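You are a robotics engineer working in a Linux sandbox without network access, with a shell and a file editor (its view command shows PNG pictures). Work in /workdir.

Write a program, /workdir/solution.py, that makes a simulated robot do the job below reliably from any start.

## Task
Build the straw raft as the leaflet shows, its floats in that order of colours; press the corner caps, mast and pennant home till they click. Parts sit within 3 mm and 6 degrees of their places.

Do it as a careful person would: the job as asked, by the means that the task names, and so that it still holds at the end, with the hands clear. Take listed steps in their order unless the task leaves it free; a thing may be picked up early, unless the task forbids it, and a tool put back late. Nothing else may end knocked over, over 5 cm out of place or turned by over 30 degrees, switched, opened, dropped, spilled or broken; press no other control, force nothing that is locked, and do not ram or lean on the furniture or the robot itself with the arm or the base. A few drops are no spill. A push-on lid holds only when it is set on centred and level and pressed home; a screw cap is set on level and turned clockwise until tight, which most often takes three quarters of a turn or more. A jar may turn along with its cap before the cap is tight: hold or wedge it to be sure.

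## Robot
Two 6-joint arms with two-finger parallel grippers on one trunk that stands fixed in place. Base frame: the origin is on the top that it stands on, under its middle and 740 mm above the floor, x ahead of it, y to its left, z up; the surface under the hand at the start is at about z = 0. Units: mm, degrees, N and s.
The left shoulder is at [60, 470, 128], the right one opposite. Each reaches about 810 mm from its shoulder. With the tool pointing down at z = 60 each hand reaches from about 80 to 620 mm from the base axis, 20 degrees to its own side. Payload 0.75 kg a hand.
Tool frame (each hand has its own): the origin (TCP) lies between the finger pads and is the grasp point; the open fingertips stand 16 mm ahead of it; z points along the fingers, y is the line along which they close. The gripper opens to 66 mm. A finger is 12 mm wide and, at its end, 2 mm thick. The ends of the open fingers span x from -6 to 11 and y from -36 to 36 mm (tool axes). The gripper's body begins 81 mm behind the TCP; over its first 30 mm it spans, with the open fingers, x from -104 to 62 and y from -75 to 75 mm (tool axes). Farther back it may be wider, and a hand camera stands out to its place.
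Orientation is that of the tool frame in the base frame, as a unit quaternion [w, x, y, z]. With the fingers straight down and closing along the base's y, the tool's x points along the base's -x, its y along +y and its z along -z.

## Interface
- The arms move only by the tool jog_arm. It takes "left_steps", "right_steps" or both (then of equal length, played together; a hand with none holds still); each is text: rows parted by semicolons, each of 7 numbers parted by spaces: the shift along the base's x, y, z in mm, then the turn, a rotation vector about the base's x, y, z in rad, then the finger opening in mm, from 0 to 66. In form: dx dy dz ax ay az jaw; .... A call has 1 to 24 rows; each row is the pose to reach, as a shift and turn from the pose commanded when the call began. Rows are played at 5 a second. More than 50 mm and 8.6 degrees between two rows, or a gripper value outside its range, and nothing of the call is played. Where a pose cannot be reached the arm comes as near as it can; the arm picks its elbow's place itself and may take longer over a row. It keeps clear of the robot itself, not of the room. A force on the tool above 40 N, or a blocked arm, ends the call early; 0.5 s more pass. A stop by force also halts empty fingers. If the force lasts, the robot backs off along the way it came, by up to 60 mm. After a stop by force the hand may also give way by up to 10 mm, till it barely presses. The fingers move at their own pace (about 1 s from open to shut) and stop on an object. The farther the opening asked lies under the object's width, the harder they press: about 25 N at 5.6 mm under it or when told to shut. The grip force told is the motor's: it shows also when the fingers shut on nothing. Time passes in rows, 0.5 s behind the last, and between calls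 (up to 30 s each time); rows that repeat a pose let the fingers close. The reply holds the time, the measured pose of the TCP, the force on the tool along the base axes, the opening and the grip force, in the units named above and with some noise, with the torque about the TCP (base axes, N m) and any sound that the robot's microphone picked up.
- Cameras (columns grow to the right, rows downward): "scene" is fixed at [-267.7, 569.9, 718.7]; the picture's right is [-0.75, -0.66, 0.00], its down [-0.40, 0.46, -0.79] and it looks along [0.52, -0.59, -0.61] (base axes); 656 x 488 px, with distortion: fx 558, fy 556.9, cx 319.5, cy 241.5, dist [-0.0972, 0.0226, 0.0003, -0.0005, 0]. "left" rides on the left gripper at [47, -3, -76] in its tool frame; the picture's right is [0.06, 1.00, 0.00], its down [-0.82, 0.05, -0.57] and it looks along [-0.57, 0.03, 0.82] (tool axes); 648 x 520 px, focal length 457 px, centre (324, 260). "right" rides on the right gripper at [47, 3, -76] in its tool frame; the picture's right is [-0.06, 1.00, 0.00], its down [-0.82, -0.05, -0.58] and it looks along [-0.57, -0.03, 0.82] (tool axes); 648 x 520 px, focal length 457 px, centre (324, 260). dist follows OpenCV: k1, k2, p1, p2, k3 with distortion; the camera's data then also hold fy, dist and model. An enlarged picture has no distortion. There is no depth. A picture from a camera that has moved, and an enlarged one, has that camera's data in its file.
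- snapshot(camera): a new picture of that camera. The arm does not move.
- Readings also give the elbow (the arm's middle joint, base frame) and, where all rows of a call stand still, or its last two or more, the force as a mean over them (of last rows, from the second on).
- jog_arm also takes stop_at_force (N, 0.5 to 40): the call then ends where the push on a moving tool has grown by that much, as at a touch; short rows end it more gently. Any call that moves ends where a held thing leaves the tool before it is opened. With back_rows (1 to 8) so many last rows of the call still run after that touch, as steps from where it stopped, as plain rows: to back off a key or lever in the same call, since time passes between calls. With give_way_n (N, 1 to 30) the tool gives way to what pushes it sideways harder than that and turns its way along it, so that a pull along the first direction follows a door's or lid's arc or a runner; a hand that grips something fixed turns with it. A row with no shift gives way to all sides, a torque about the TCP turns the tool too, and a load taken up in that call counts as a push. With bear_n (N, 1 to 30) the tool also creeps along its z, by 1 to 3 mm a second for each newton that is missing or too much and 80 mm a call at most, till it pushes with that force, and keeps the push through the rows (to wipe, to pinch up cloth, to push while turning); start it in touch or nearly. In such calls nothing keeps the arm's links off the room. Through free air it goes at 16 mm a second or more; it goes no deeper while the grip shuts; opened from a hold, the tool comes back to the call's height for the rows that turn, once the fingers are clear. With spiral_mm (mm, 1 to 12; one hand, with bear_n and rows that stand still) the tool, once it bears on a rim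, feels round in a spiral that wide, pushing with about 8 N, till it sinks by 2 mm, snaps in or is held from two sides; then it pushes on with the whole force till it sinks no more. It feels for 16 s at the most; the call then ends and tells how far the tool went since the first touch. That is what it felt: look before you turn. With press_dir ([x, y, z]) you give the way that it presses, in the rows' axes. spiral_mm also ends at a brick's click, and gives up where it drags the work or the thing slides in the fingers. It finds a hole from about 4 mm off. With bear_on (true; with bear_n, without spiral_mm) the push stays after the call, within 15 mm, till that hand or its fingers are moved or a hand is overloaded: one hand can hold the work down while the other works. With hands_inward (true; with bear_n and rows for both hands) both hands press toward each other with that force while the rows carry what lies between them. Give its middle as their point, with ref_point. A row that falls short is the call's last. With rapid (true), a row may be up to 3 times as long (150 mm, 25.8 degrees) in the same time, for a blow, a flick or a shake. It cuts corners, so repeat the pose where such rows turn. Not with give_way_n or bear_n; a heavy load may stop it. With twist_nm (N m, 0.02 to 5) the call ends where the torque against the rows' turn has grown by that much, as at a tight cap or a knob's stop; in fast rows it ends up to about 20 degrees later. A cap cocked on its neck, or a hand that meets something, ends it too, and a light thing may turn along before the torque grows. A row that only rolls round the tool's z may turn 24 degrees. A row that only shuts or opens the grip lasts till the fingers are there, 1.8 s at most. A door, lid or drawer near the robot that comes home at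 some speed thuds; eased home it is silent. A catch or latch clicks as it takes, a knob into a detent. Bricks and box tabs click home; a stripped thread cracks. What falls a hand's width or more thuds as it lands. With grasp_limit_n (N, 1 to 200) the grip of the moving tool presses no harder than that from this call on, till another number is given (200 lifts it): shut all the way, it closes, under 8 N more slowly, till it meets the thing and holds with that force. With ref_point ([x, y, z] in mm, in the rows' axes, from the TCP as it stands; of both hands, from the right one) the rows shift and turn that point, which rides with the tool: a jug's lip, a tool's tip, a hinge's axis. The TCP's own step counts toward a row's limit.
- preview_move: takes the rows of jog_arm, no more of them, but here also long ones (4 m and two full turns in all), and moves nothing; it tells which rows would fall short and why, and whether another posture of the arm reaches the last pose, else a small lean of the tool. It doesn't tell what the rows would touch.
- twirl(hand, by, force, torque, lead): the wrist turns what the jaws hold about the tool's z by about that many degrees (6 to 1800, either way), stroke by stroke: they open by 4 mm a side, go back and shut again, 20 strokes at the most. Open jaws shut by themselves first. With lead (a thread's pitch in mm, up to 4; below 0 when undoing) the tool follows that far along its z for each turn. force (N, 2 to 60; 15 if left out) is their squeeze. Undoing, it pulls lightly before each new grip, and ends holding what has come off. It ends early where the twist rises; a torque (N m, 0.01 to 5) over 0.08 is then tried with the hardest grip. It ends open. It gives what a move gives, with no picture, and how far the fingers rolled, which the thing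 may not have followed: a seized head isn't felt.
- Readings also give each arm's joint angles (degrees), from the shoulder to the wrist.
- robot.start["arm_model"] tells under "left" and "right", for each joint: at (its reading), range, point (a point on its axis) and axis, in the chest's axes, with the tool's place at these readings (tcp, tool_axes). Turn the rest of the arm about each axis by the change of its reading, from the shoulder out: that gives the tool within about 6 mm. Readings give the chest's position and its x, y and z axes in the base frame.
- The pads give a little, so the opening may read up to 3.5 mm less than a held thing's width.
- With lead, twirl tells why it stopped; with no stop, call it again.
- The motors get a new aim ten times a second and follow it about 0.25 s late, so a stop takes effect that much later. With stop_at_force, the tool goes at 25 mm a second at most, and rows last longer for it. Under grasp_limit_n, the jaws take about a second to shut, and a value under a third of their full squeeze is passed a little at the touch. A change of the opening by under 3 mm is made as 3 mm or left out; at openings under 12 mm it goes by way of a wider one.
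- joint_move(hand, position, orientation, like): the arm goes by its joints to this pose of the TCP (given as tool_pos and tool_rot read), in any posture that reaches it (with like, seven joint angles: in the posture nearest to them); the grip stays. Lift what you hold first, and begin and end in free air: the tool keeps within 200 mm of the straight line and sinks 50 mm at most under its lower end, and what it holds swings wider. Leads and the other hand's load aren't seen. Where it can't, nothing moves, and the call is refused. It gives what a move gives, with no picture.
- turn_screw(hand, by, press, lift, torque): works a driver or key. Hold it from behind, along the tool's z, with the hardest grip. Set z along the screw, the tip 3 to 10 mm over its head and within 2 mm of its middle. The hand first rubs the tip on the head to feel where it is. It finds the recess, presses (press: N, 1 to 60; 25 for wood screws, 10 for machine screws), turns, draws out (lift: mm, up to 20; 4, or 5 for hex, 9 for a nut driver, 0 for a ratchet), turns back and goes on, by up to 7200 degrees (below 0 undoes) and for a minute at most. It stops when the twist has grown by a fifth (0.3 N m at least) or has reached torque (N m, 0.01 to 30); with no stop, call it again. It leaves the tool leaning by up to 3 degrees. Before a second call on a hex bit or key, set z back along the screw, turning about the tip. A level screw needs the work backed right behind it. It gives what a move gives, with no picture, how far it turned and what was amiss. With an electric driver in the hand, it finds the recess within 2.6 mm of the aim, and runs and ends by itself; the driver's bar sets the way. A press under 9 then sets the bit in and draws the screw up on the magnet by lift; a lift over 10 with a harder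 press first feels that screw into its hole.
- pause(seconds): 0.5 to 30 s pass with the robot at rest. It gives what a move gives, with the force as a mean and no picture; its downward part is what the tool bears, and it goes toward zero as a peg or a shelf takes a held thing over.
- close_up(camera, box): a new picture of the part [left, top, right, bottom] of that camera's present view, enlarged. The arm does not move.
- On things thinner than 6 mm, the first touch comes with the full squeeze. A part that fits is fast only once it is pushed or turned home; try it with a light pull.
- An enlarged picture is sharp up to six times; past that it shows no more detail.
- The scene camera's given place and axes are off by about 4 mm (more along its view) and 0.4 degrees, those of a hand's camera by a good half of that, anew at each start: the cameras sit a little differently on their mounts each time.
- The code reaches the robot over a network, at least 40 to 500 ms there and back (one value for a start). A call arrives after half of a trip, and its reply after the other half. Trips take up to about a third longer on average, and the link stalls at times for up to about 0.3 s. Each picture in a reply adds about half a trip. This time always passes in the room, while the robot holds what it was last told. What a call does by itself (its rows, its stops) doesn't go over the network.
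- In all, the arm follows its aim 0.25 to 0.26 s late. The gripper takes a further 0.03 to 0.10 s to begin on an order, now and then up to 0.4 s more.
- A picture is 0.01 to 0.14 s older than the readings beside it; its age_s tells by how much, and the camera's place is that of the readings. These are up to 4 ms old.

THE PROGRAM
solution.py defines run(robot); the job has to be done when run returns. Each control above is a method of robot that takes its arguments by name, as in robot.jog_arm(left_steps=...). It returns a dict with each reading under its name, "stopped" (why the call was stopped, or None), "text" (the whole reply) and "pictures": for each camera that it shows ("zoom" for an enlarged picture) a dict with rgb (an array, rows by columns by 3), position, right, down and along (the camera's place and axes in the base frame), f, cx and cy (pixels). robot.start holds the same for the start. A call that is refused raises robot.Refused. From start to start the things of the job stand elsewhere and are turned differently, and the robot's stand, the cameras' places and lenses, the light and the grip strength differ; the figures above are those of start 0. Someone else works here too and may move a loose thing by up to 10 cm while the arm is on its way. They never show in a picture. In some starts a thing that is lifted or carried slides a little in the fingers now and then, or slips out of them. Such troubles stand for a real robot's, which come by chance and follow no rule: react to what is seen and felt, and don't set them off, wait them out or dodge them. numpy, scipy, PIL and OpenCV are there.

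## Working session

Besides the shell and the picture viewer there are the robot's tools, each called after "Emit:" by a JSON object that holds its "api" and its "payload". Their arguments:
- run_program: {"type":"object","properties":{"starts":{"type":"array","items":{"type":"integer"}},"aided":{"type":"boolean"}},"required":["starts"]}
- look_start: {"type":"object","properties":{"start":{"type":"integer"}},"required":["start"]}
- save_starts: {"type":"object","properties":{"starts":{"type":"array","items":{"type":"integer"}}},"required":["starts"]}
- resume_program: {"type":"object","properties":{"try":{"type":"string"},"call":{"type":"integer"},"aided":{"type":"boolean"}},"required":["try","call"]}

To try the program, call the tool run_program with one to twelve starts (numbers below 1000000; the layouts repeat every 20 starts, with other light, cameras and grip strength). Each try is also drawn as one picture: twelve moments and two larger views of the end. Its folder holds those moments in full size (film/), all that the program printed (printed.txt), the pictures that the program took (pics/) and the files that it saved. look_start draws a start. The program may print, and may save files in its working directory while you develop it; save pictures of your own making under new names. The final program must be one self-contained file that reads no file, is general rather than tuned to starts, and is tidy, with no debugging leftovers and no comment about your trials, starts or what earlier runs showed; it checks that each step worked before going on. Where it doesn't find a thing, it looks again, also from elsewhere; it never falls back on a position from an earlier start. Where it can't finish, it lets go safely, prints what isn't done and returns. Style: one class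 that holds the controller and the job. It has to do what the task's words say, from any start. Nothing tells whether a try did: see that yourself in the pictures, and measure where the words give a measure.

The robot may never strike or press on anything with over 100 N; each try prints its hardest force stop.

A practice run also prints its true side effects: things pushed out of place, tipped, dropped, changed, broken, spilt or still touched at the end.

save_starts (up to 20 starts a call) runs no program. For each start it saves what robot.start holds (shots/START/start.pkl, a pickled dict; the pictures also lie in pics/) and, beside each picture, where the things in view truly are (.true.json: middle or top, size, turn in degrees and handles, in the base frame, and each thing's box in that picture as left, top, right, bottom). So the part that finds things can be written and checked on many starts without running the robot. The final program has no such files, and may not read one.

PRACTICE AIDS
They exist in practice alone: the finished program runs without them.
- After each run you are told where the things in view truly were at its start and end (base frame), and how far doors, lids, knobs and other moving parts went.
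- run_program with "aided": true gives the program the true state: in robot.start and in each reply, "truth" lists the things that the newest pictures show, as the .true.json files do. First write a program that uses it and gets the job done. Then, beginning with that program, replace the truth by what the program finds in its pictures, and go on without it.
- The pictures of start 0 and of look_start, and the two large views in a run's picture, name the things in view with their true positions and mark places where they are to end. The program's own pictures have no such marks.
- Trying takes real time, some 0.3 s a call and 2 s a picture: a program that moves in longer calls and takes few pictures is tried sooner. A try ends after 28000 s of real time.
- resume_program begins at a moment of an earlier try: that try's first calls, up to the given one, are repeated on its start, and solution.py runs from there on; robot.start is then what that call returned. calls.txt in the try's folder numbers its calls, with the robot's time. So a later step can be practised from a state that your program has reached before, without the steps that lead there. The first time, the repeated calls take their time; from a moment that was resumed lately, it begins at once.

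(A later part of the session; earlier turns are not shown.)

View /workdir/dev/o.png

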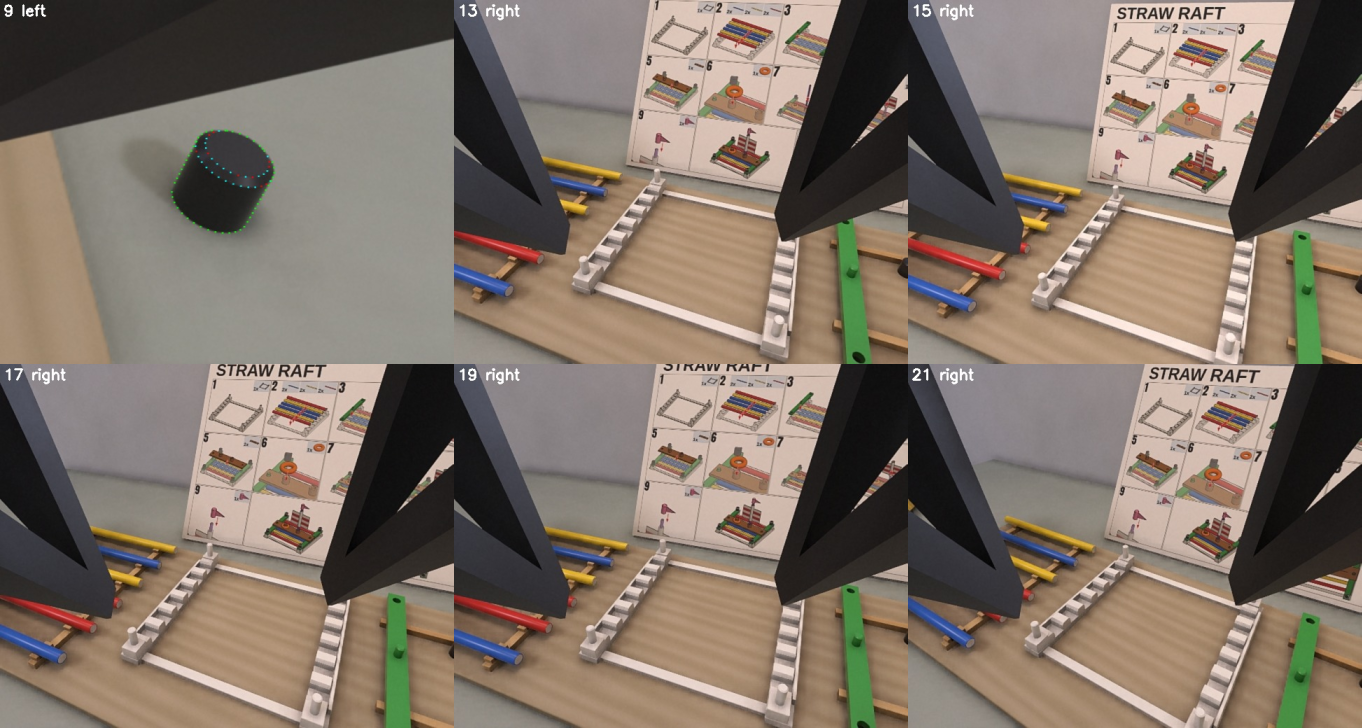

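```bash
cd /workdir && ls && wc -l src/* && ls runs | tail -30
```

```text
dev
pics
runs
shots
solution.py
src
start0
    19 src/0_head.py
   245 src/a_geom.py
   282 src/b_vision.py
   184 src/c_kit.py
   104 src/d_arm.py
  1038 src/e_job.py
  1872 total
020_start50
021_start29
022_start42
022_start52
022_start53
022_start59
023_start41
023_start43
023_start45
023_start46
023_start48
023_start51
023_start54
023_start57
024_start41
024_start44
024_start51
024_start55
024_start56
024_start58
025_start44
025_start47
025_start60
025_start62
025_start65
025_start69
025_start70
025_start72
025_start73
025_start79
```

```bash
cd /workdir && cat src/0_head.py src/a_geom.py
```

```text
"""Builds the straw raft with two arms.

The hand cameras find each part by its colour and measure it by fitting the edges of its shape. One Kalman filter
holds the places of all things together with the errors of both arms. One hand carries a part while the other
hand's camera watches it against its seat; the part is then eased in by the readings, and checked afterwards.
Units: mm, degrees, N.
"""
from itertools import product
from types import SimpleNamespace as Record

import cv2
import numpy as np
from scipy.linalg import block_diag
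from scipy.optimize import linear_sum_assignment
from scipy.spatial import ConvexHull
from scipy.spatial.distance import cdist
from scipy.spatial.transform import Rotation

UP = np.array([0.0, 0.0, 1.0])
# ---------------------------------------------------------------- rigid motions

def pose(turn=None, shift=None):
    """A 4 x 4 pose from a rotation matrix and a position."""
    out = np.eye(4)
    if turn is not None:
        out[:3, :3] = turn
    if shift is not None:
        out[:3, 3] = shift
    return out


def at(x, y, z):
    return pose(shift=(x, y, z))


def about(axis, degrees):
    """The pose (or poses) that turns about the x (0), y (1) or z (2) axis."""
    c, s = np.cos(np.radians(degrees)), np.sin(np.radians(degrees))
    i, j = (axis + 1) % 3, (axis + 2) % 3
    out = np.zeros(np.shape(c) + (4, 4)) + np.eye(4)
    out[..., i, i], out[..., i, j], out[..., j, i], out[..., j, j] = c, -s, s, c
    return out


def inv(T):
    return pose(T[:3, :3].T, -T[:3, :3].T @ T[:3, 3])


def carry(T, points):
    """Points moved by a pose, or by each of many poses."""
    shift = T[:3, 3] if T.ndim == 2 else T[..., None, :3, 3]
    return np.asarray(points, float) @ np.swapaxes(T[..., :3, :3], -1, -2) + shift


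def step(v):
    """The pose of a shift (mm) and a rotation vector (rad)."""
    return pose(cv2.Rodrigues(np.asarray(v[3:], float))[0], v[:3])


def unstep(T):
    return np.r_[T[:3, 3], Rotation.from_matrix(T[:3, :3]).as_rotvec()]


def steps_between(poses):
    """From each pose to the next: the shift and the rotation vector, in the axes of their parent frame."""
    turns = Rotation.from_matrix(poses[1:, :3, :3] @ np.swapaxes(poses[:-1, :3, :3], 1, 2))
    return np.c_[np.diff(poses[:, :3, 3], axis=0), turns.as_rotvec()]


def unit(v):
    v = np.asarray(v, float)
    return v / (np.linalg.norm(v, axis=-1, keepdims=True) + 1e-12)


def angle(a, b):
    return np.degrees(np.arccos(np.clip(unit(a) @ unit(b), -1, 1)))


def heading(v):
    return np.degrees(np.arctan2(v[1], v[0]))


def doubt_of(shift, degrees):
    """A pose's covariance from its likely errors along and about its own axes."""
    return np.diag(np.r_[np.broadcast_to(shift, 3), np.radians(np.broadcast_to(degrees, 3))] ** 2)


def adjoint(T):
    """Turns a small step of the frame T into the same step of T's parent frame."""
    turn, out = T[:3, :3], np.zeros((6, 6))
    out[:3, :3] = out[3:, 3:] = turn
    out[:3, 3:] = np.cross(T[:3, 3], turn.T).T
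    return out


def doubt_at(doubt, T):
    """The covariance that a frame's doubt brings to the frame T fixed in it."""
    shift = adjoint(inv(T))
    return shift @ doubt @ shift.T


# ---------------------------------------------------------------- shapes
# A shape has convex solids (to hide and to collide), points on its sharp edges
# (place, tangent, normals of the two faces) and rings of its round surfaces
# (centre, axis, radius, slope), which give the outline for each view.

def shape(solids=(), edges=None, rings=None):
    return Record(solids=list(solids),
                  centres=np.array([s.centre for s in solids]).reshape(-1, 3),
                  radii=np.array([s.radius for s in solids]),
                  edges=np.zeros((0, 4, 3)) if edges is None else edges,
                  rings=np.zeros((0, 8)) if rings is None else rings)


def solid(corners):
    corners = np.asarray(corners, float)
    hull = ConvexHull(corners)
    planes = hull.equations[np.unique(hull.equations.round(4), axis=0, return_index=True)[1]]
    centre = (corners.min(0) + corners.max(0)) / 2
    return Record(corners=corners, planes=planes, hull=hull, centre=centre,
                  radius=np.linalg.norm(corners - centre, axis=1).max())


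def block(corners, spacing=3.0):
    """A convex body with flat faces."""
    body = solid(corners)
    hull, found = body.hull, {}
    for face, others in enumerate(hull.neighbors):
        for k, other in enumerate(others):
            a, b = hull.equations[face, :3], hull.equations[other, :3]
            if a @ b < 0.95:
                found[tuple(sorted(np.delete(hull.simplices[face], k)))] = a, b
    edges = []
    for (i, j), (a, b) in sorted(found.items()):
        start, run = body.corners[i], body.corners[j] - body.corners[i]
        count = int(np.linalg.norm(run) / spacing + 0.37)
        edges += [(start + run * (n + 0.5) / count, unit(run), a, b) for n in range(count)]
    return shape([body], np.array(edges).reshape(-1, 4, 3))


def box(x, y, z, spacing=3.0):
    return block(list(product(x, y, z)), spacing)


def spokes(count):
    turn = (np.arange(count) + 0.5) * 2 * np.pi / count
    return np.c_[np.cos(turn), np.sin(turn), np.zeros(count)]


def rim(radius, z, first, second, spacing=1.5):
    """A circular edge; the normals of its faces are given as (outward, upward)."""
    out = spokes(int(np.clip(2 * np.pi * radius / spacing + 0.37, 12, 48)))
    faces = [unit(out * n[0] + UP * n[1]) for n in (first, second)]
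    return shape(edges=np.stack([out * radius + UP * z, np.cross(UP, out), *faces], axis=1))


def turned(profile, spacing=1.5):
    """A convex body turned about z, from (radius, z) pairs that run upward."""
    profile = np.array(profile, float)
    runs = np.diff(profile, axis=0)
    normals = [(0, -1), *unit(np.c_[runs[:, 1], -runs[:, 0]]), (0, 1)]
    rims = [rim(*profile[i], normals[i], normals[i + 1], min(spacing, 1.5)) for i in range(len(profile))]
    rings = []
    for start, run in zip(profile, runs):
        count = int(run[1] / spacing + 0.37)
        for n in range(count):
            radius, z = start + run * (n + 0.5) / count
            rings.append((0, 0, z, 0, 0, 1, radius, -run[0] / run[1]))
    body = solid(np.vstack([spokes(12) * radius + UP * z for radius, z in profile]))
    return shape([body], np.vstack([r.edges for r in rims]), np.array(rings).reshape(-1, 8))


def bore(radius, z, facing=1):
    """The mouth of a round hole in a level face."""
    return rim(radius, z, (0, facing), (-1, 0), 1.2)


def torus(major, minor):
    out = spokes(48)
    rings = np.c_[out * major, np.cross(UP, out), np.full(48, minor), np.zeros(48)]
    section = spokes(8)[:, [0, 2, 1]] * minor * 0.97 + (major, 0, 0)
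    solids = [solid(np.vstack([carry(about(2, a + b), section) for b in (0, 30)])) for a in range(0, 360, 30)]
    return shape(solids, rings=rings)


def moved(T, part):
    edges = part.edges @ T[:3, :3].T
    edges[:, 0] += T[:3, 3]
    rings = np.c_[carry(T, part.rings[:, :3]), part.rings[:, 3:6] @ T[:3, :3].T, part.rings[:, 6:]]
    return shape([solid(carry(T, s.corners)) for s in part.solids], edges, rings)


def depth_in(solids, points):
    """How deep each point lies in the solids; below 0, about how far outside."""
    depth = np.full(len(points), -np.inf)
    for s in solids:
        depth = np.maximum(depth, -(points @ s.planes[:, :3].T + s.planes[:, 3]).max(1))
    return depth


def joined(*parts):
    """One shape from several, without the edges that another part covers or continues."""
    edges = []
    for part in parts:
        others = [s for other in parts if other is not part for s in other.solids]
        place, _, a, b = part.edges.transpose(1, 0, 2)
        probes = (a - 0.5 * b, b - 0.5 * a, a + b)
        free = np.all([depth_in(others, place + 0.2 * p) < 0 for p in probes], axis=0)
        is_bore = depth_in(others, place + 0.2 * a) < 0 if not part.solids else False
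        edges.append(part.edges[free | is_bore])
    return shape([s for part in parts for s in part.solids], np.vstack(edges),
                 np.vstack([part.rings for part in parts]))


def skin(part, spacing):
    """Points on the shape's surface, about that far apart."""
    points = []
    for s in part.solids:
        for a, b, c in s.corners[s.hull.simplices]:
            count = int(np.linalg.norm([b - a, c - a, c - b], axis=1).max() / spacing * 2) + 1
            i, j = np.nonzero(np.add.outer(*[np.arange(count + 1)] * 2) <= count)
            points.append(a + np.outer(i, b - a) / count + np.outer(j, c - a) / count)
    points = np.vstack([s.corners for s in part.solids] + points)
    points = points[depth_in(part.solids, points) < 0.1]
    return points[np.unique(np.rint(points / spacing), axis=0, return_index=True)[1]]


def blocked(part, eye, points, far=1.0):
    """Which sight lines from the eye enter the shape before far times the way to their point."""
    rays, middles = points - eye, part.centres - eye
    passing = (middles ** 2).sum(1) - part.radii ** 2 < np.maximum(unit(rays) @ middles.T, 0) ** 2
    hit = np.zeros(len(points), bool)
    for number in np.flatnonzero(passing.any(0)):
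        planes, near = part.solids[number].planes, passing[:, number] & ~hit
        rate = rays[near] @ planes[:, :3].T
        cross = -(planes[:, :3] @ eye + planes[:, 3]) / np.where(rate == 0, 1e-12, rate)
        entry = np.where(rate < 0, cross, 0).max(1)
        hit[near] = (entry > 0) & (entry < np.where(rate >= 0, cross, far).min(1))
    return hit


def contours(part, eye):
    """Points of the shape's edges as seen from the eye: place, tangent, the way out of the body,
    the way off its surface, and whether both faces are seen."""
    place, tangent, a, b = part.edges.transpose(1, 0, 2)
    sight = unit(eye - place)
    face_a, face_b = (a * sight).sum(1), (b * sight).sum(1)
    seen = np.maximum(face_a, face_b) > 0.08
    crease = np.minimum(face_a, face_b) > 0.08
    off = unit(a + b + 0.2 * sight)
    centre, axis, radius, slope = part.rings[:, :3], part.rings[:, 3:6], part.rings[:, 6], part.rings[:, 7]
    height = ((eye - centre) * axis).sum(1)
    level = eye - centre - height[:, None] * axis
    cos = (radius - slope * height) / (np.linalg.norm(level, axis=1) + 1e-9)
    sin = np.sqrt(np.clip(1 - cos ** 2, 0, 1))
    groups = [(place, tangent, a + b, off, crease, seen)]
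    for side in (1, -1):
        out = unit(level) * cos[:, None] + np.cross(axis, unit(level)) * (side * sin)[:, None]
        normal = unit(out + axis * slope[:, None])
        point = centre + out * radius[:, None]
        groups.append((point, unit(np.cross(normal, eye - point)), normal, normal,
                       np.zeros(len(cos), bool), np.abs(cos) < 0.9))
    *columns, keep = (np.concatenate(column) for column in zip(*groups))
    return [column[keep] for column in columns]
```

```bash
cd /workdir && cat src/b_vision.py src/c_kit.py
```

```text
# ---------------------------------------------------------------- pictures
# A colour is a stretch in the plane of log(red / green) and log(blue / green), measured from the board's wood,
# which takes out the camera's cast. Hiders are (shape, pose in the camera's frame, whether it is black).

COLOURS = {
    "white": ((-0.16, 0.16), (-0.06, 0.17)), "wood": ((-0.02, 0.03), (0.09, -0.14)),
    "brown": ((0.21, -0.13), (0.42, -0.42)), "orange": ((0.42, -0.55), (0.85, -1.20)),
    "yellow": ((0.03, -0.65), (0.08, -1.60)), "red": ((0.75, 0.03), (1.50, 0.10)),
    "green": ((-0.38, -0.12), (-0.90, -0.65)), "blue": ((-0.40, 0.60), (-0.85, 0.95)),
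    "purple": ((0.22, 0.62), (0.48, 1.05)), "pink": ((0.22, 0.32), (0.55, 0.38)),
}
WIDE = Record(f=457.0, centre=np.array([323.5, 259.5]), size=np.array([648, 520]))


def tint(rgb):
    light = np.log(rgb + 6)
    return light[..., 0] - light[..., 1], light[..., 2] - light[..., 1]


def likeness(view, rgb, colour, faded=0.0):
    """How surely each pixel has that colour, or that colour faded by so much, from 0 to 1."""
    light = rgb.max(-1) / view.wood.max()
    a, b = (own - wood for own, wood in zip(tint(rgb), tint(view.wood)))
    if colour == "black":
        return np.clip((0.68 - light) / 0.25, 0, 1) * np.clip((0.42 - np.hypot(a + 0.1, b - 0.25)) / 0.15, 0, 1)
    apart = {}
    for name, ((a0, b0), (a1, b1)) in COLOURS.items():
        t = np.clip(((a - a0) * (a1 - a0) + (b - b0) * (b1 - b0)) / ((a1 - a0) ** 2 + (b1 - b0) ** 2), 0, 1)
        apart[name] = np.hypot(a - a0 - t * (a1 - a0), b - b0 - t * (b1 - b0))
    own = apart.pop(colour) - faded * max(np.hypot(*COLOURS[colour][0]) - 0.25, 0)
    sure = np.clip(0.5 + (np.min(list(apart.values()), axis=0) - own) / 0.1, 0, 1)
    return sure * np.clip((light - (0.3 if colour == "white" else 0.08)) / 0.15, 0, 1)


def wood_of(rgb):
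    """The colour of the board in a picture that shows much of it: the warmer of its pale surfaces."""
    a, b = tint(rgb)
    pale = (np.abs(a - b - 0.4) < 0.3) & (np.abs(a + b + 0.08) < 0.2) & (rgb.max(-1) > 70)
    if pale.mean() < 0.02:
        return np.median(rgb, axis=(0, 1))
    return np.median(rgb[pale & (a - b >= np.median((a - b)[pale]))], axis=0)


def board_in(view):
    """The pixels of the board and of what lies on it, without the boards that are drawn on the leaflet."""
    wood = (likeness(view, view.rgb, "wood") > 0.5).astype(np.uint8)
    _, labels, stats, _ = cv2.connectedComponentsWithStats(cv2.morphologyEx(wood, cv2.MORPH_OPEN, np.ones((5, 5))))
    large = (stats[labels, 4] > 0.25 * stats[1:, 4].max(initial=0)) & (labels > 0)
    wood &= cv2.dilate(large.astype(np.uint8), np.ones((71, 71)))
    return cv2.morphologyEx(wood, cv2.MORPH_CLOSE, np.ones((51, 51)))


def project(view, points):
    """Pixels of points given in the camera's frame."""
    return points[..., :2] / np.maximum(points[..., 2:], 1e-3) * view.f + view.centre


def sight_lines(view, pixels):
    return np.c_[(pixels - view.centre) / view.f, np.ones(len(pixels))]


def in_picture(view, points, margin=4):
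    pixels = project(view, points)
    return (points[..., 2] > 15) & np.all((pixels > margin) & (pixels < view.size - margin), axis=-1)


def read(image, pixels):
    """The image's values at those pixels."""
    u, v = np.moveaxis(np.clip(pixels + 0.5, 0, np.array(image.shape[1::-1]) - 1).astype(int), -1, 0)
    return image[v, u]


def hidden(hiders, points, black=False):
    """Which points (in the camera's frame) are hidden; a black thing is also lost before another black one."""
    lost = np.zeros(len(points), bool)
    for part, T, is_black in hiders:
        back = inv(T)
        lost[~lost] = blocked(part, back[:3, 3], carry(back, points[~lost]), 9.0 if black and is_black else 0.99)
    return lost


def silhouette(view, hiders):
    """The pixels that these shapes cover, with a margin."""
    mask = np.zeros(view.rgb.shape[:2], np.uint8)
    for part, T, _ in hiders:
        for s in part.solids:
            corners = carry(T, s.corners)
            if corners[:, 2].max() > 15:
                corners[:, 2] = np.maximum(corners[:, 2], 5)
                cv2.fillConvexPoly(mask, cv2.convexHull(np.rint(project(view, corners)).astype(np.int32)), 1)
    return cv2.dilate(mask, np.ones((7, 7))) > 0


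def edge_samples(view, kind, T, hiders):
    """The edge points that the view should show of a thing whose pose in the camera's frame is T."""
    eye, columns = inv(T)[:3, 3], []
    for number, (part, colour) in enumerate(kind.parts):
        place, tangent, out, off, crease = contours(part, eye)
        keep = in_picture(view, carry(T, place))
        keep &= np.linalg.norm(np.cross(tangent, unit(place - eye)), axis=1) > 0.25
        keep[keep] = ~blocked(kind.body, eye, (place + 0.4 * off)[keep])
        place, tangent, out, crease = (column[keep] for column in (place, tangent, out, crease))
        across = unit(np.cross(tangent, place - eye))
        across *= np.where((across * out).sum(1) < 0, -1, 1)[:, None]
        seen = carry(T, place)
        beside = across * (2.5 * seen[:, 2:] / view.f)
        sides = carry(T, np.vstack([place + 1.5 * beside, place - 1.5 * beside]))
        keep = ~hidden(hiders, sides, colour == "black").reshape(2, -1).any(0)
        inner = crease | blocked(part, eye, place + beside, 9.0)
        normal = unit((across @ T[:3, :3].T)[:, :2])
        columns.append([c[keep] for c in (place, project(view, seen), normal, inner, np.full(len(place), number))])
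    place, pixel, normal, inner, owner = (np.concatenate(column) for column in zip(*columns))
    return Record(place=place, pixel=pixel, normal=normal, inner=inner, owner=owner)


def edge_scores(view, kind, samples, reach):
    """Along each sample's normal: the contrast, and how well each spot passes for that edge."""
    offsets = np.arange(-reach - 4, reach + 5)
    tangent = samples.normal[:, ::-1] * (1, -1)
    profile = 0
    for side in (-1.2, 0, 1.2):
        spots = (samples.pixel + side * tangent)[:, None] + offsets[:, None] * samples.normal[:, None]
        profile = profile + cv2.remap(view.rgb, spots.astype(np.float32), None, cv2.INTER_LINEAR,
                                      borderMode=cv2.BORDER_REPLICATE) / 3
    contrast = np.linalg.norm(profile[:, 4:-2] - profile[:, 2:-4], axis=2)
    level = np.linalg.norm(profile, axis=2) + 1
    suits = np.zeros(contrast.shape)
    for number, (_, colour) in enumerate(kind.parts):
        mine = samples.owner == number
        like, nearly = likeness(view, profile[mine], colour), likeness(view, profile[mine], colour, 0.8)
        inside, outside = np.maximum(nearly[:, :-6], nearly[:, 1:-5]), np.minimum(like[:, 6:], like[:, 5:-1])
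        brighter = np.log(level[mine, :-6] / level[mine, 6:]) * {"white": 1, "black": -0.4}.get(colour, 0)
        suits[mine] = np.where(samples.inner[mine, None], 0.6 * np.maximum(inside, outside),
                               inside * (1 - 0.85 * outside * np.clip(1 - brighter / 0.2, 0, 1)))
    strength = contrast / (4 + 0.07 * level[:, 3:-3])
    return contrast, suits * strength ** 2 / (1 + strength ** 2)


def edge_peaks(contrast, score, reach):
    """The best three edges along each normal: offsets in pixels, and scores."""
    before, here, after = contrast[:, :-2], contrast[:, 1:-1], contrast[:, 2:]
    peak = (here > before) & (here >= after)
    offset = np.arange(-reach, reach + 1) + 0.5 * (after - before) / np.maximum(2 * here - before - after, 1e-6)
    score = score[:, 1:-1] * peak
    best = np.argsort(-score, axis=1)[:, :3]
    score = np.take_along_axis(score, best, 1)
    return np.where(score > 0, np.take_along_axis(offset, best, 1), 0), score


def edge_rates(view, samples, T):
    """How far each sample has gone along its normal at pose T, and its rates for a step of T."""
    seen = carry(T, samples.place)
    gone = ((project(view, seen) - samples.pixel) * samples.normal).sum(1)
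    pull = np.c_[samples.normal, -(samples.normal * seen[:, :2]).sum(1) / seen[:, 2]] * (view.f / seen[:, 2:])
    pull = pull @ T[:3, :3]
    return gone, np.c_[pull, np.cross(samples.place, pull)]


def edge_weights(view, samples, share):
    """The samples' weight matrix as a diagonal less one rank: an outline may look a little swollen as a whole."""
    weight = share / ((0.45 + 0.15 * view.zoom) ** 2 * max(1.0, share.sum() / 40))
    outline = weight * ~samples.inner
    return weight, outline / np.sqrt(outline.sum() + 1 / (0.3 + 0.1 * view.zoom) ** 2)


def best_step(score, rates, strayed, root, reach, dice):
    """A random search, then a sweep along each axis, for the step that lays the most samples on edges."""
    some = slice(None, None, len(rates) // 500 + 1)
    score, rates, origin = score[some].astype(np.float32), rates[some] @ root, np.linalg.solve(root, strayed)

    def ranked(tries):
        columns = np.clip(np.rint(tries @ rates.T).astype(int) + reach + 1, 0, score.shape[1] - 1)
        worth = soft[np.arange(len(rates)), columns].mean(1) - 0.002 * ((tries + origin) ** 2).sum(1)
        return tries[np.argsort(-worth)]

    best, spread = np.zeros(6), np.eye(6) * min(1.2, reach / 2 / np.linalg.norm(rates, axis=1).max())
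    for blur in reach / np.array([7, 10, 14, 20, 30]):
        soft = cv2.GaussianBlur(cv2.dilate(score, np.ones((1, 2 * int(blur) + 1))), (0, 1), max(blur, 0.7))
        soft[:, [0, -1]] = 0
        elite = ranked(best + np.vstack([np.zeros(6), dice.normal(size=(500, 6))]) @ spread.T)[:20]
        best = elite[0]
        spread = np.linalg.cholesky((elite - best).T @ (elite - best) / 20 + 0.02 * spread @ spread.T)
    for axis in unit(np.linalg.inv(root).T):
        best = ranked(best + np.outer(np.linspace(-3, 3, 81), axis))[0]
    return root @ best


def fit_edges(view, kind, expected, doubt, hiders, start=None):
    """Fits a thing's pose (in the camera's frame; doubt is its covariance) to the edges in the picture. Gives the
    pose, what the picture tells of it (an information matrix) and how well the edges match; None if too few show."""
    doubt = kind.free @ doubt @ kind.free + 1e-9 * np.eye(6)
    firmness, root, dice = np.linalg.inv(doubt), np.linalg.cholesky(doubt), np.random.default_rng(0)
    T, reach = (expected, None) if start is None else (start, 5)
    for _ in range(7):
        samples = edge_samples(view, kind, T, hiders)
        if len(samples.place) < kind.enough:
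            return None
        rates = edge_rates(view, samples, T)[1]
        if reach is None:
            reach = int(np.clip(2.5 * np.linalg.norm(rates @ root, axis=1).max(), 4, 60))
        contrast, score = edge_scores(view, kind, samples, reach)
        if reach > 5:
            T = T @ step(best_step(score, rates, unstep(inv(expected) @ T), root, reach, dice))
            reach = reach // 2 if reach > 20 else 5
            continue
        offset, score = edge_peaks(contrast, score, reach)
        for width in np.array([2.5, 1.8, 1.2, 0.9, 0.9]) * view.zoom ** 0.3:
            gone, rates = edge_rates(view, samples, T)
            miss = offset - gone[:, None]
            share = score / (1 + (miss / width) ** 2) ** 2
            best = share.argmax(1)[:, None]
            miss, share = np.take_along_axis(miss, best, 1)[:, 0], np.take_along_axis(share, best, 1)[:, 0]
            weight, swell = edge_weights(view, samples, share)
            weighted = rates.T * weight - np.outer(rates.T @ swell, swell)
            info = weighted @ rates
            T = T @ step(np.linalg.solve(info + firmness, weighted @ miss - firmness @ unstep(inv(expected) @ T)))
        if np.percentile(np.abs(gone), 90) < 1.0:
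            break
    met = (np.abs(miss) < 1.7 * width) & (share > 0.1)
    # The sides of a long thing fit however far it is slid along them, so its ends have to match on their own.
    ends = np.linalg.norm(rates[:, :3] * kind.long, axis=1) > 0.3 * np.linalg.norm(rates[:, :3], axis=1)
    match = min(matched(met, samples.inner), matched(met[ends], samples.inner[ends]) + 0.3)
    return Record(pose=T, info=info, match=match, worth=share.mean(), samples=samples, share=share)


def matched(met, inner):
    """The share of the outline's samples that met an edge; where it is short, of all; 1 if they are too few."""
    return met[~inner].mean() if (~inner).sum() >= 10 else met.mean() if len(met) >= 10 else 1.0


def darker_pit(view, kind, T, hiders):
    """Above 0 if the thing's hole looks dark where this pose puts it, below 0 if it doesn't."""
    if kind.pit is None or angle(-(T @ kind.pit)[:3, 3], (T @ kind.pit)[:3, 2]) > 72:
        return 0.0
    rings = [carry(T @ kind.pit, spokes(16) * radius) for radius in (3.0, 6.8)]
    if hidden(hiders, rings[1]).mean() > 0.2:
        return 0.0
    hole, face = (np.percentile(read(view.rgb, project(view, ring)).sum(1), rank) for ring, rank in zip(rings, (30, 50)))
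    return float(np.clip(0.72 - hole / face, -0.2, 0.2))


def explained(view, blob, points):
    """The share of a blob of pixels that each set of points covers."""
    gaps = np.linalg.norm(project(view, points)[..., None, :] - blob[::len(blob) // 60 + 1], axis=-1).min(-2)
    return np.mean(1 / (1 + (gaps / (1.5 + np.sqrt(len(blob) / 40))) ** 4), axis=-1)


def guess_pose(view, kind, rest, camera, like, blob, ground, dice):
    """The pose, resting on the map of the ground, that lays the thing best on a blob of pixels; and how well."""
    probes = carry(rest, kind.probes)
    poses, size = about(2, dice.uniform(0, 360, 2000)), np.ptp(probes[:, :2], axis=0).max()
    pinned = carry(poses, probes[dice.integers(len(probes), size=(len(poses), 1))])[:, 0]
    rays = sight_lines(view, blob[dice.integers(len(blob), size=len(poses))]) @ camera[:3, :3].T
    level = np.full(len(poses), BOARD_TOP)
    for _ in range(2):
        along = (level + pinned[:, 2] - camera[2, 3]) / np.minimum(rays[:, 2], -0.05)
        poses[:, :2, 3] = (camera[:3, 3] + rays * along[:, None] - pinned)[:, :2]
        level = ground[cells(carry(poses, probes))].max(1)
    for spread in (5.0, 2.5, 1.2, 0):
        poses[:, 2, 3] = ground[cells(carry(poses, probes))].max(1)
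        seen = carry(inv(camera) @ poses, probes)
        cover = np.where(in_picture(view, seen), read(like, project(view, seen)), 0.3).mean(1)
        best = np.argsort(-cover)[:80]
        best = best[np.argsort(-cover[best] - explained(view, blob, seen[best]))[:20]]
        if not spread:
            return poses[best[0]] @ rest, cover[best[0]]
        nudges = about(2, dice.normal(0, spread * 115 / size, (30, 20)))
        nudges[..., :2, 3] = dice.normal(0, spread, (30, 20, 2))
        nudges[0] = np.eye(4)
        poses = (poses[best] @ nudges).reshape(-1, 4, 4)


def resting_doubt(kind, T, ground):
    """The doubt of a guessed pose: on uneven ground a thing may lie lower, and lean."""
    probes = carry(T, kind.probes)
    uneven = np.ptp(ground[cells(probes[:, None] + 3 * spokes(4))])
    axes = T[:3, np.argsort(-np.abs(T[2, :3]))[1]]
    level = pose(shift=carry(T, kind.centre)) @ about(2, heading(axes))
    length, breadth = np.ptp(carry(inv(level), probes)[:, :2], axis=0)
    leans = np.minimum(1.5 + 35 * uneven / np.array([breadth, length]), 12)
    turn = np.clip(250 / max(length, breadth), 2, 15)
    return doubt_at(doubt_of((3.5, 3.5, 0.8 + 0.5 * uneven), (*leans, turn)), inv(level) @ T)
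# ---------------------------------------------------------------- the kit

BOARD_TOP = 8.6
FINGERTIP, PAD_MIDDLE = 15.5, 3.3
SPINS = about(2, np.arange(0, 360, 15))
HALF_TURNS = about(2, np.array([0, 180]))
LYING = about(1, 90)
PAD = np.array([PAD_MIDDLE, 0, FINGERTIP - 4])
PAD_POINTS = PAD + [(-15, 0, 0), (15, 0, 0)]
PUSHES = np.array([about(1, 180 + lean) @ at(4 * np.sign(lean) - PAD_MIDDLE, 0, -FINGERTIP)
                   for lean in range(-40, 41, 10)])     # the shut fingertips on a top, flat or on their lower corner
# Ways to get at a grip in a tight place: the jaws less far open, or askew, so that they turn the part as they shut.
KNACKS = [Record(skew=at(*PAD) @ about(0, tilt) @ about(2, twist) @ at(*-PAD), gap=gap + abs(tilt) / 8,
                 cost=cost + (abs(tilt) + abs(twist)) / 4)
          for gap, cost, tilt, twist in [(12, 0, 0, 0), *product([7.5], [2], (0, -8, 8, -16, 16), (0, -7, 7))]]
BOARD_SPOTS = np.array(list(product(range(-145, 106, 15), range(-350, 351, 15), [0])), float)

USUAL = dict(
    rests=[np.eye(4)],          # how it may lie on level ground
    lays=[0],                   # which of these it may be put down in
    twins=np.eye(4)[None],      # the turns that leave it the same
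    spin=None,                  # the axis that it is round about
    turns=(0,),                 # the turns on the ground that leave it nearly the same
    flip=None,                  # the turn that swaps its unlike ends
    pit=None,                   # the mouth of a hole that tells its ends apart
    mates=[(0, 0, 0)],          # the points that have to meet the seat
    rolls=0.0,                  # how far it may roll between the pads when it is held by a round part
    squeeze=200,                # the jaws' greatest force
    aside=10,                   # the angle between two views of it that make its place sure
    enough=14, match=0.5,       # so many edge points have to be in view, and this share of them has to fit
    shown=0.8, trust=1.0)       # the share that has to be in view to find it, and the weight of its edges


def grip(width, point, lean, spin=0, roll=0, lead=4.0, lowest=None, cost=0.0):
    """The tool's pose in a thing's frame, the width between the jaws, and a cost. It comes from the thing's top,
    leaning about the line of its jaws; the fingertips end a lead past the point, or their lowest corner that high."""
    tool = at(*point) @ about(0, roll) @ about(2, spin) @ about(1, 180 + lean) @ at(-PAD_MIDDLE, 0, lead - FINGERTIP)
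    if lowest is not None:
        tool[2, 3] += lowest - carry(tool, [(PAD_MIDDLE + x, 0, FINGERTIP) for x in (-5, 5)])[:, 2].min()
    return tool, width, cost


def kind_of(parts, marked=None, unseen=(), grips=(), **traits):
    """A kind of thing: its coloured parts, of which the first few may be marked as those to find it by,
    its solids that give no edges, its grips, and the traits in which it is not as usual."""
    body = shape([s for part in [p for p, _ in parts] + list(unseen) for s in part.solids])
    mark = shape([s for part, _ in parts[:marked] for s in part.solids])
    size = np.ptp(np.vstack([s.corners for s in body.solids]), axis=0).max()
    probes, cloud = skin(mark, max(2.5, size / 60)), skin(body, max(5.0, size / 30))
    free = np.diag([1.0] * 3 + [axis != traits.get("spin") for axis in range(3)])
    return Record(parts=parts, free=free, colour=parts[0][1], body=body, size=size, cloud=cloud,
                  long=np.ptp(cloud, axis=0) > 140,
                  probes=probes[np.random.default_rng(0).permutation(len(probes))[:120]],
                  centre=(cloud.min(0) + cloud.max(0)) / 2, area=sum(s.hull.area for s in mark.solids) / 4,
                  **dict(zip(("grips", "widths", "costs"), map(np.array, zip(*grips)))), **{**USUAL, **traits})


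def frame_kind():
    parts = []
    for s in (1, -1):
        parts += [box((-97, 97), (82 * s, 104 * s), (0, 8.1)), box((82.1 * s, 91.9 * s), (-85, 85), (0, 5.1)),
                  box((-77.7, 77.7), (101.2 * s, 104 * s), (1, 16.3))]
        parts += [block([(x + e * half, y * s, z) for e in (1, -1) for y in (82, 99.9)
                         for half, z in ((6.5, 1), (6.5, 15.3), (4.6, 18.6))]) for x in range(-78, 79, 26)]
        for e in (1, -1):
            parts += [box((79 * e, 96.9 * e), (82.1 * s, 99.8 * s), (1, 20.9)),
                      moved(at(87 * e, 91 * s, 0), turned([(4, 17), (4, 39.1), (3.1, 40)]))]
    return kind_of([(joined(*parts), "white")], enough=120, match=0.45, shown=0.6)


def board_kind():
    slab = box((-154.4, 114), (-360, 360), (-BOARD_TOP, 0), 8)
    rails = [box((-140, 100), (y - 4, y + 4), (0, 8.5)) for y in (180, 320)]
    rails += [box((x - 4, x + 4), (-295, -140), (0, 8.5)) for x in (-50, 60)]
    stand = moved(at(-40, -335, 0), turned([(11.5, 0), (11.5, 22)]))
    return kind_of([(slab, "wood")], unseen=rails + [stand], enough=30, match=0.4, trust=0.1,
                   floor=shape([s for part in [slab] + rails for s in part.solids]))


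def leaflet_kind():
    def sheet(half):
        return block([(x + back, y, z) for x, z in ((0, 0), (149, 266)) for y in (-half, half) for back in (0, 1)], 8)

    return kind_of([(sheet(210), "white")], unseen=[moved(at(1, 0, -1), sheet(225))], enough=20, trust=0.02)


def float_kind(colour):
    straw = turned([(5.9, -99.8), (5.9, 99.8)], 4)
    straw.edges = np.vstack([rim(5.9, z, (1, 0), (1, 0), 1.0).edges for z in (-99.8, 99.8)])
    grips = [grip(12, (x, 0, 0), lean, lowest=-4.0, cost=(x / 25) ** 2) for x in range(-40, 41, 20)
             for lean in range(-50, 51, 10)]
    return kind_of([(moved(LYING, straw), colour)], rests=[at(0, 0, 6)], twins=HALF_TURNS, spin=0, squeeze=12,
                   grips=grips, mates=[(-91, 0, 0), (91, 0, 0)], enough=25)


def bar_kind():
    bar = joined(box((-98, 98), (-9, 9), (0, 8)), turned([(4, 1), (4, 19), (3, 20)]),
                 *[moved(at(x, 0, 0), bore(4.5, 8)) for x in (-87, 87)])
    grips = [grip(18, (x, 0, 4), lean, lowest=2.0, cost=(x / 25) ** 2) for x in range(-60, 61, 15)
             for lean in range(-50, 51, 10)]
    grips += [grip(8, (0, 0, 14), lean, spin, lowest=10, cost=4) for spin in range(0, 180, 15)
              for lean in range(-60, 61, 15)]
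    rests = [np.eye(4), at(0, 0, 1) @ about(0, 25), at(0, 0, 9) @ about(0, 90)]
    return kind_of([(bar, "green")], rests=rests, twins=HALF_TURNS, grips=grips, mates=[(-87, 0, 0), (87, 0, 0)],
                   enough=30, rolls=1.5)


def deck_kind():
    deck = joined(box((-103, 103), (-23, 23), (0, 6)), moved(at(-45, 0, 0), turned([(8, 1), (8, 20.5), (6.5, 22)])),
                  moved(at(25, 0, 0), turned([(8.3, 1), (8.3, 22)])), moved(at(25, 0, 0), bore(5.5, 22)),
                  *[moved(at(x, 0, 0), bore(4.5, 6)) for x in (-91, 91)])
    grips = [grip(46, (x, 0, 3), lean, spin, lowest=1.2, cost=(x / 20) ** 2) for x in range(-45, 46, 15)
             for lean in range(-50, 51, 10) for spin in (0, 180)]
    grips += [grip(16.3, (x, 0, 14), lean, spin, lowest=9, cost=abs(x) / 12) for x in (25, -45)
              for spin in range(0, 360, 15) for lean in range(-45, 46, 15)]
    return kind_of([(deck, "brown")], turns=(0, 180), flip=about(2, 180), pit=at(25, 0, 22), grips=grips,
                   mates=[(-91, 0, 0), (91, 0, 0)], enough=40, rolls=1.5)


def cap_kind():
    cap = joined(turned([(8, 0), (8, 15.5), (6.5, 17)]), bore(5.5, 0, -1))
    grips = [grip(16, (0, 0, 11.5 if abs(lean) < 35 else 10 if abs(lean) < 90 else 7), lean, lead=3.5)
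             for lean in range(-170, 181, 10)]
    grips += [grip(17, (0, 0, 8.5), 0, roll=roll, lead=5, cost=3) for roll in (90, -90)]
    rests = [np.eye(4), at(0, 0, 17) @ about(0, 180), at(-8.5, 0, 8) @ LYING]
    return kind_of([(cap, "black")], rests=rests, twins=SPINS, spin=2, turns=(0, 180), pit=about(0, 180),
                   flip=rests[1], grips=grips, lays=[0, 2], aside=28)


def ring_kind():
    grips = [grip(39, (0, 0, 0), lean, lowest=-3.8) for lean in range(-40, 41, 10)]
    return kind_of([(torus(14.5, 5), "orange")], rests=[at(0, 0, 5.5)], twins=SPINS, spin=2, grips=grips)


def mast_kind():
    top = joined(turned([(4, 33), (4, 149), (3, 150)], 3), turned([(6.5, 32), (6.5, 35)]))
    foot = turned([(3, 0), (4, 1), (4, 34)], 3)
    grips = [grip(8, (0, 0, z), side * lean, cost=(z - 44) / 15) for z in (44, 60, 80) for side in (1, -1)
             for lean in range(35, 86, 10)]
    return kind_of([(top, "purple"), (foot, "purple")], marked=1, rests=[np.eye(4), at(-75, 0, 5) @ LYING],
                   twins=SPINS, spin=2, turns=(0, 180), flip=at(0, 0, 150) @ about(0, 180), grips=grips,
                   match=0.6, lays=[1])


def sail_kind():
    stripes = [box((7.4 * s, 46 * s), (-0.65, 0.65), z) for s in (1, -1) for z in ((17.6, 31.2), (44.8, 58.4))]
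    cloth = joined(turned([(7.2, 0), (7.2, 90)], 3), bore(4.6, 90), box((-46, 46), (-0.6, 0.6), (4, 72)))
    grips = [grip(14.4, (0, 0, 84), lean, spin) for lean in range(-70, 71, 10) for spin in range(0, 180, 15)]
    return kind_of([(joined(*stripes), "red"), (cloth, "white")], marked=1, twins=HALF_TURNS, turns=(0, 180),
                   rests=[np.eye(4), at(0, 45, 7.2) @ about(0, 90)], grips=grips, match=0.4,
                   mates=[(-15, 0, 0), (15, 0, 0)], enough=40, rolls=7)


def pennant_kind():
    flag = block([(x, y, z) for y in (-0.65, 0.65) for x, z in ((6, 4), (6, 22), (36, 14))], 1.5)
    pennant = joined(turned([(7, 0), (7, 22.5), (5.5, 24)]), flag, bore(5.3, 0, -1))
    grips = [grip(14, (0, 0, 15), lean, spin + skew, cost=abs(skew) / 20) for lean in range(-70, 71, 10)
             for spin in (0, 180) for skew in (-12, 0, 12)]
    rests = [np.eye(4)] + [at(0, 12 * s, 7) @ about(0, 90 * s) @ about(2, -10 * s) for s in (1, -1)]
    return kind_of([(pennant, "pink")], rests=rests, grips=grips, match=0.65, rolls=10,
                   mates=[(-15, 0, 0), (15, 0, 0)])


def seat_of(name, on, point, entry, turn=0, click=False):
    """A part's place: a point on what carries it, its turn on the frame, and how far above it the fit begins."""
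    return Record(name=name, on=on, point=point, entry=entry, turn=turn, click=click)


KINDS = {"frame": frame_kind(), "board": board_kind(), "leaflet": leaflet_kind(),
         **{f"{colour} float": float_kind(colour) for colour in ("red", "yellow", "blue")},
         "bar": bar_kind(), "cap": cap_kind(), "deck": deck_kind(), "ring": ring_kind(), "mast": mast_kind(),
         "sail": sail_kind(), "pennant": pennant_kind()}

FLOAT_ORDER = ("red", "yellow", "blue", "blue", "yellow", "red")
STEPS = [
    [seat_of(f"{colour} float", "frame", (65 - 26 * n, 0, 14), 10.6, 90) for n, colour in enumerate(FLOAT_ORDER)],
    [seat_of("bar", "frame", (0, y, 21), 19) for y in (91, -91)],
    [seat_of("cap", "frame", (x, y, 29), 11, click=True) for x in (87, -87) for y in (91, -91)],
    [seat_of("deck", "bar", (0, 0, 8), 12, -90)],
    [seat_of("ring", "deck", (-45.6, 0.4, 11.6), 16)],      # a little against the way that the mast's press draws the deck
    [seat_of("mast", "deck", (25, 0, 6), 16, click=True)],
    [seat_of("sail", "mast", (0, 0, 36), 114, 90)],
    [seat_of("pennant", "mast", (0, 0, 138), 12, -90, click=True)],
]
```

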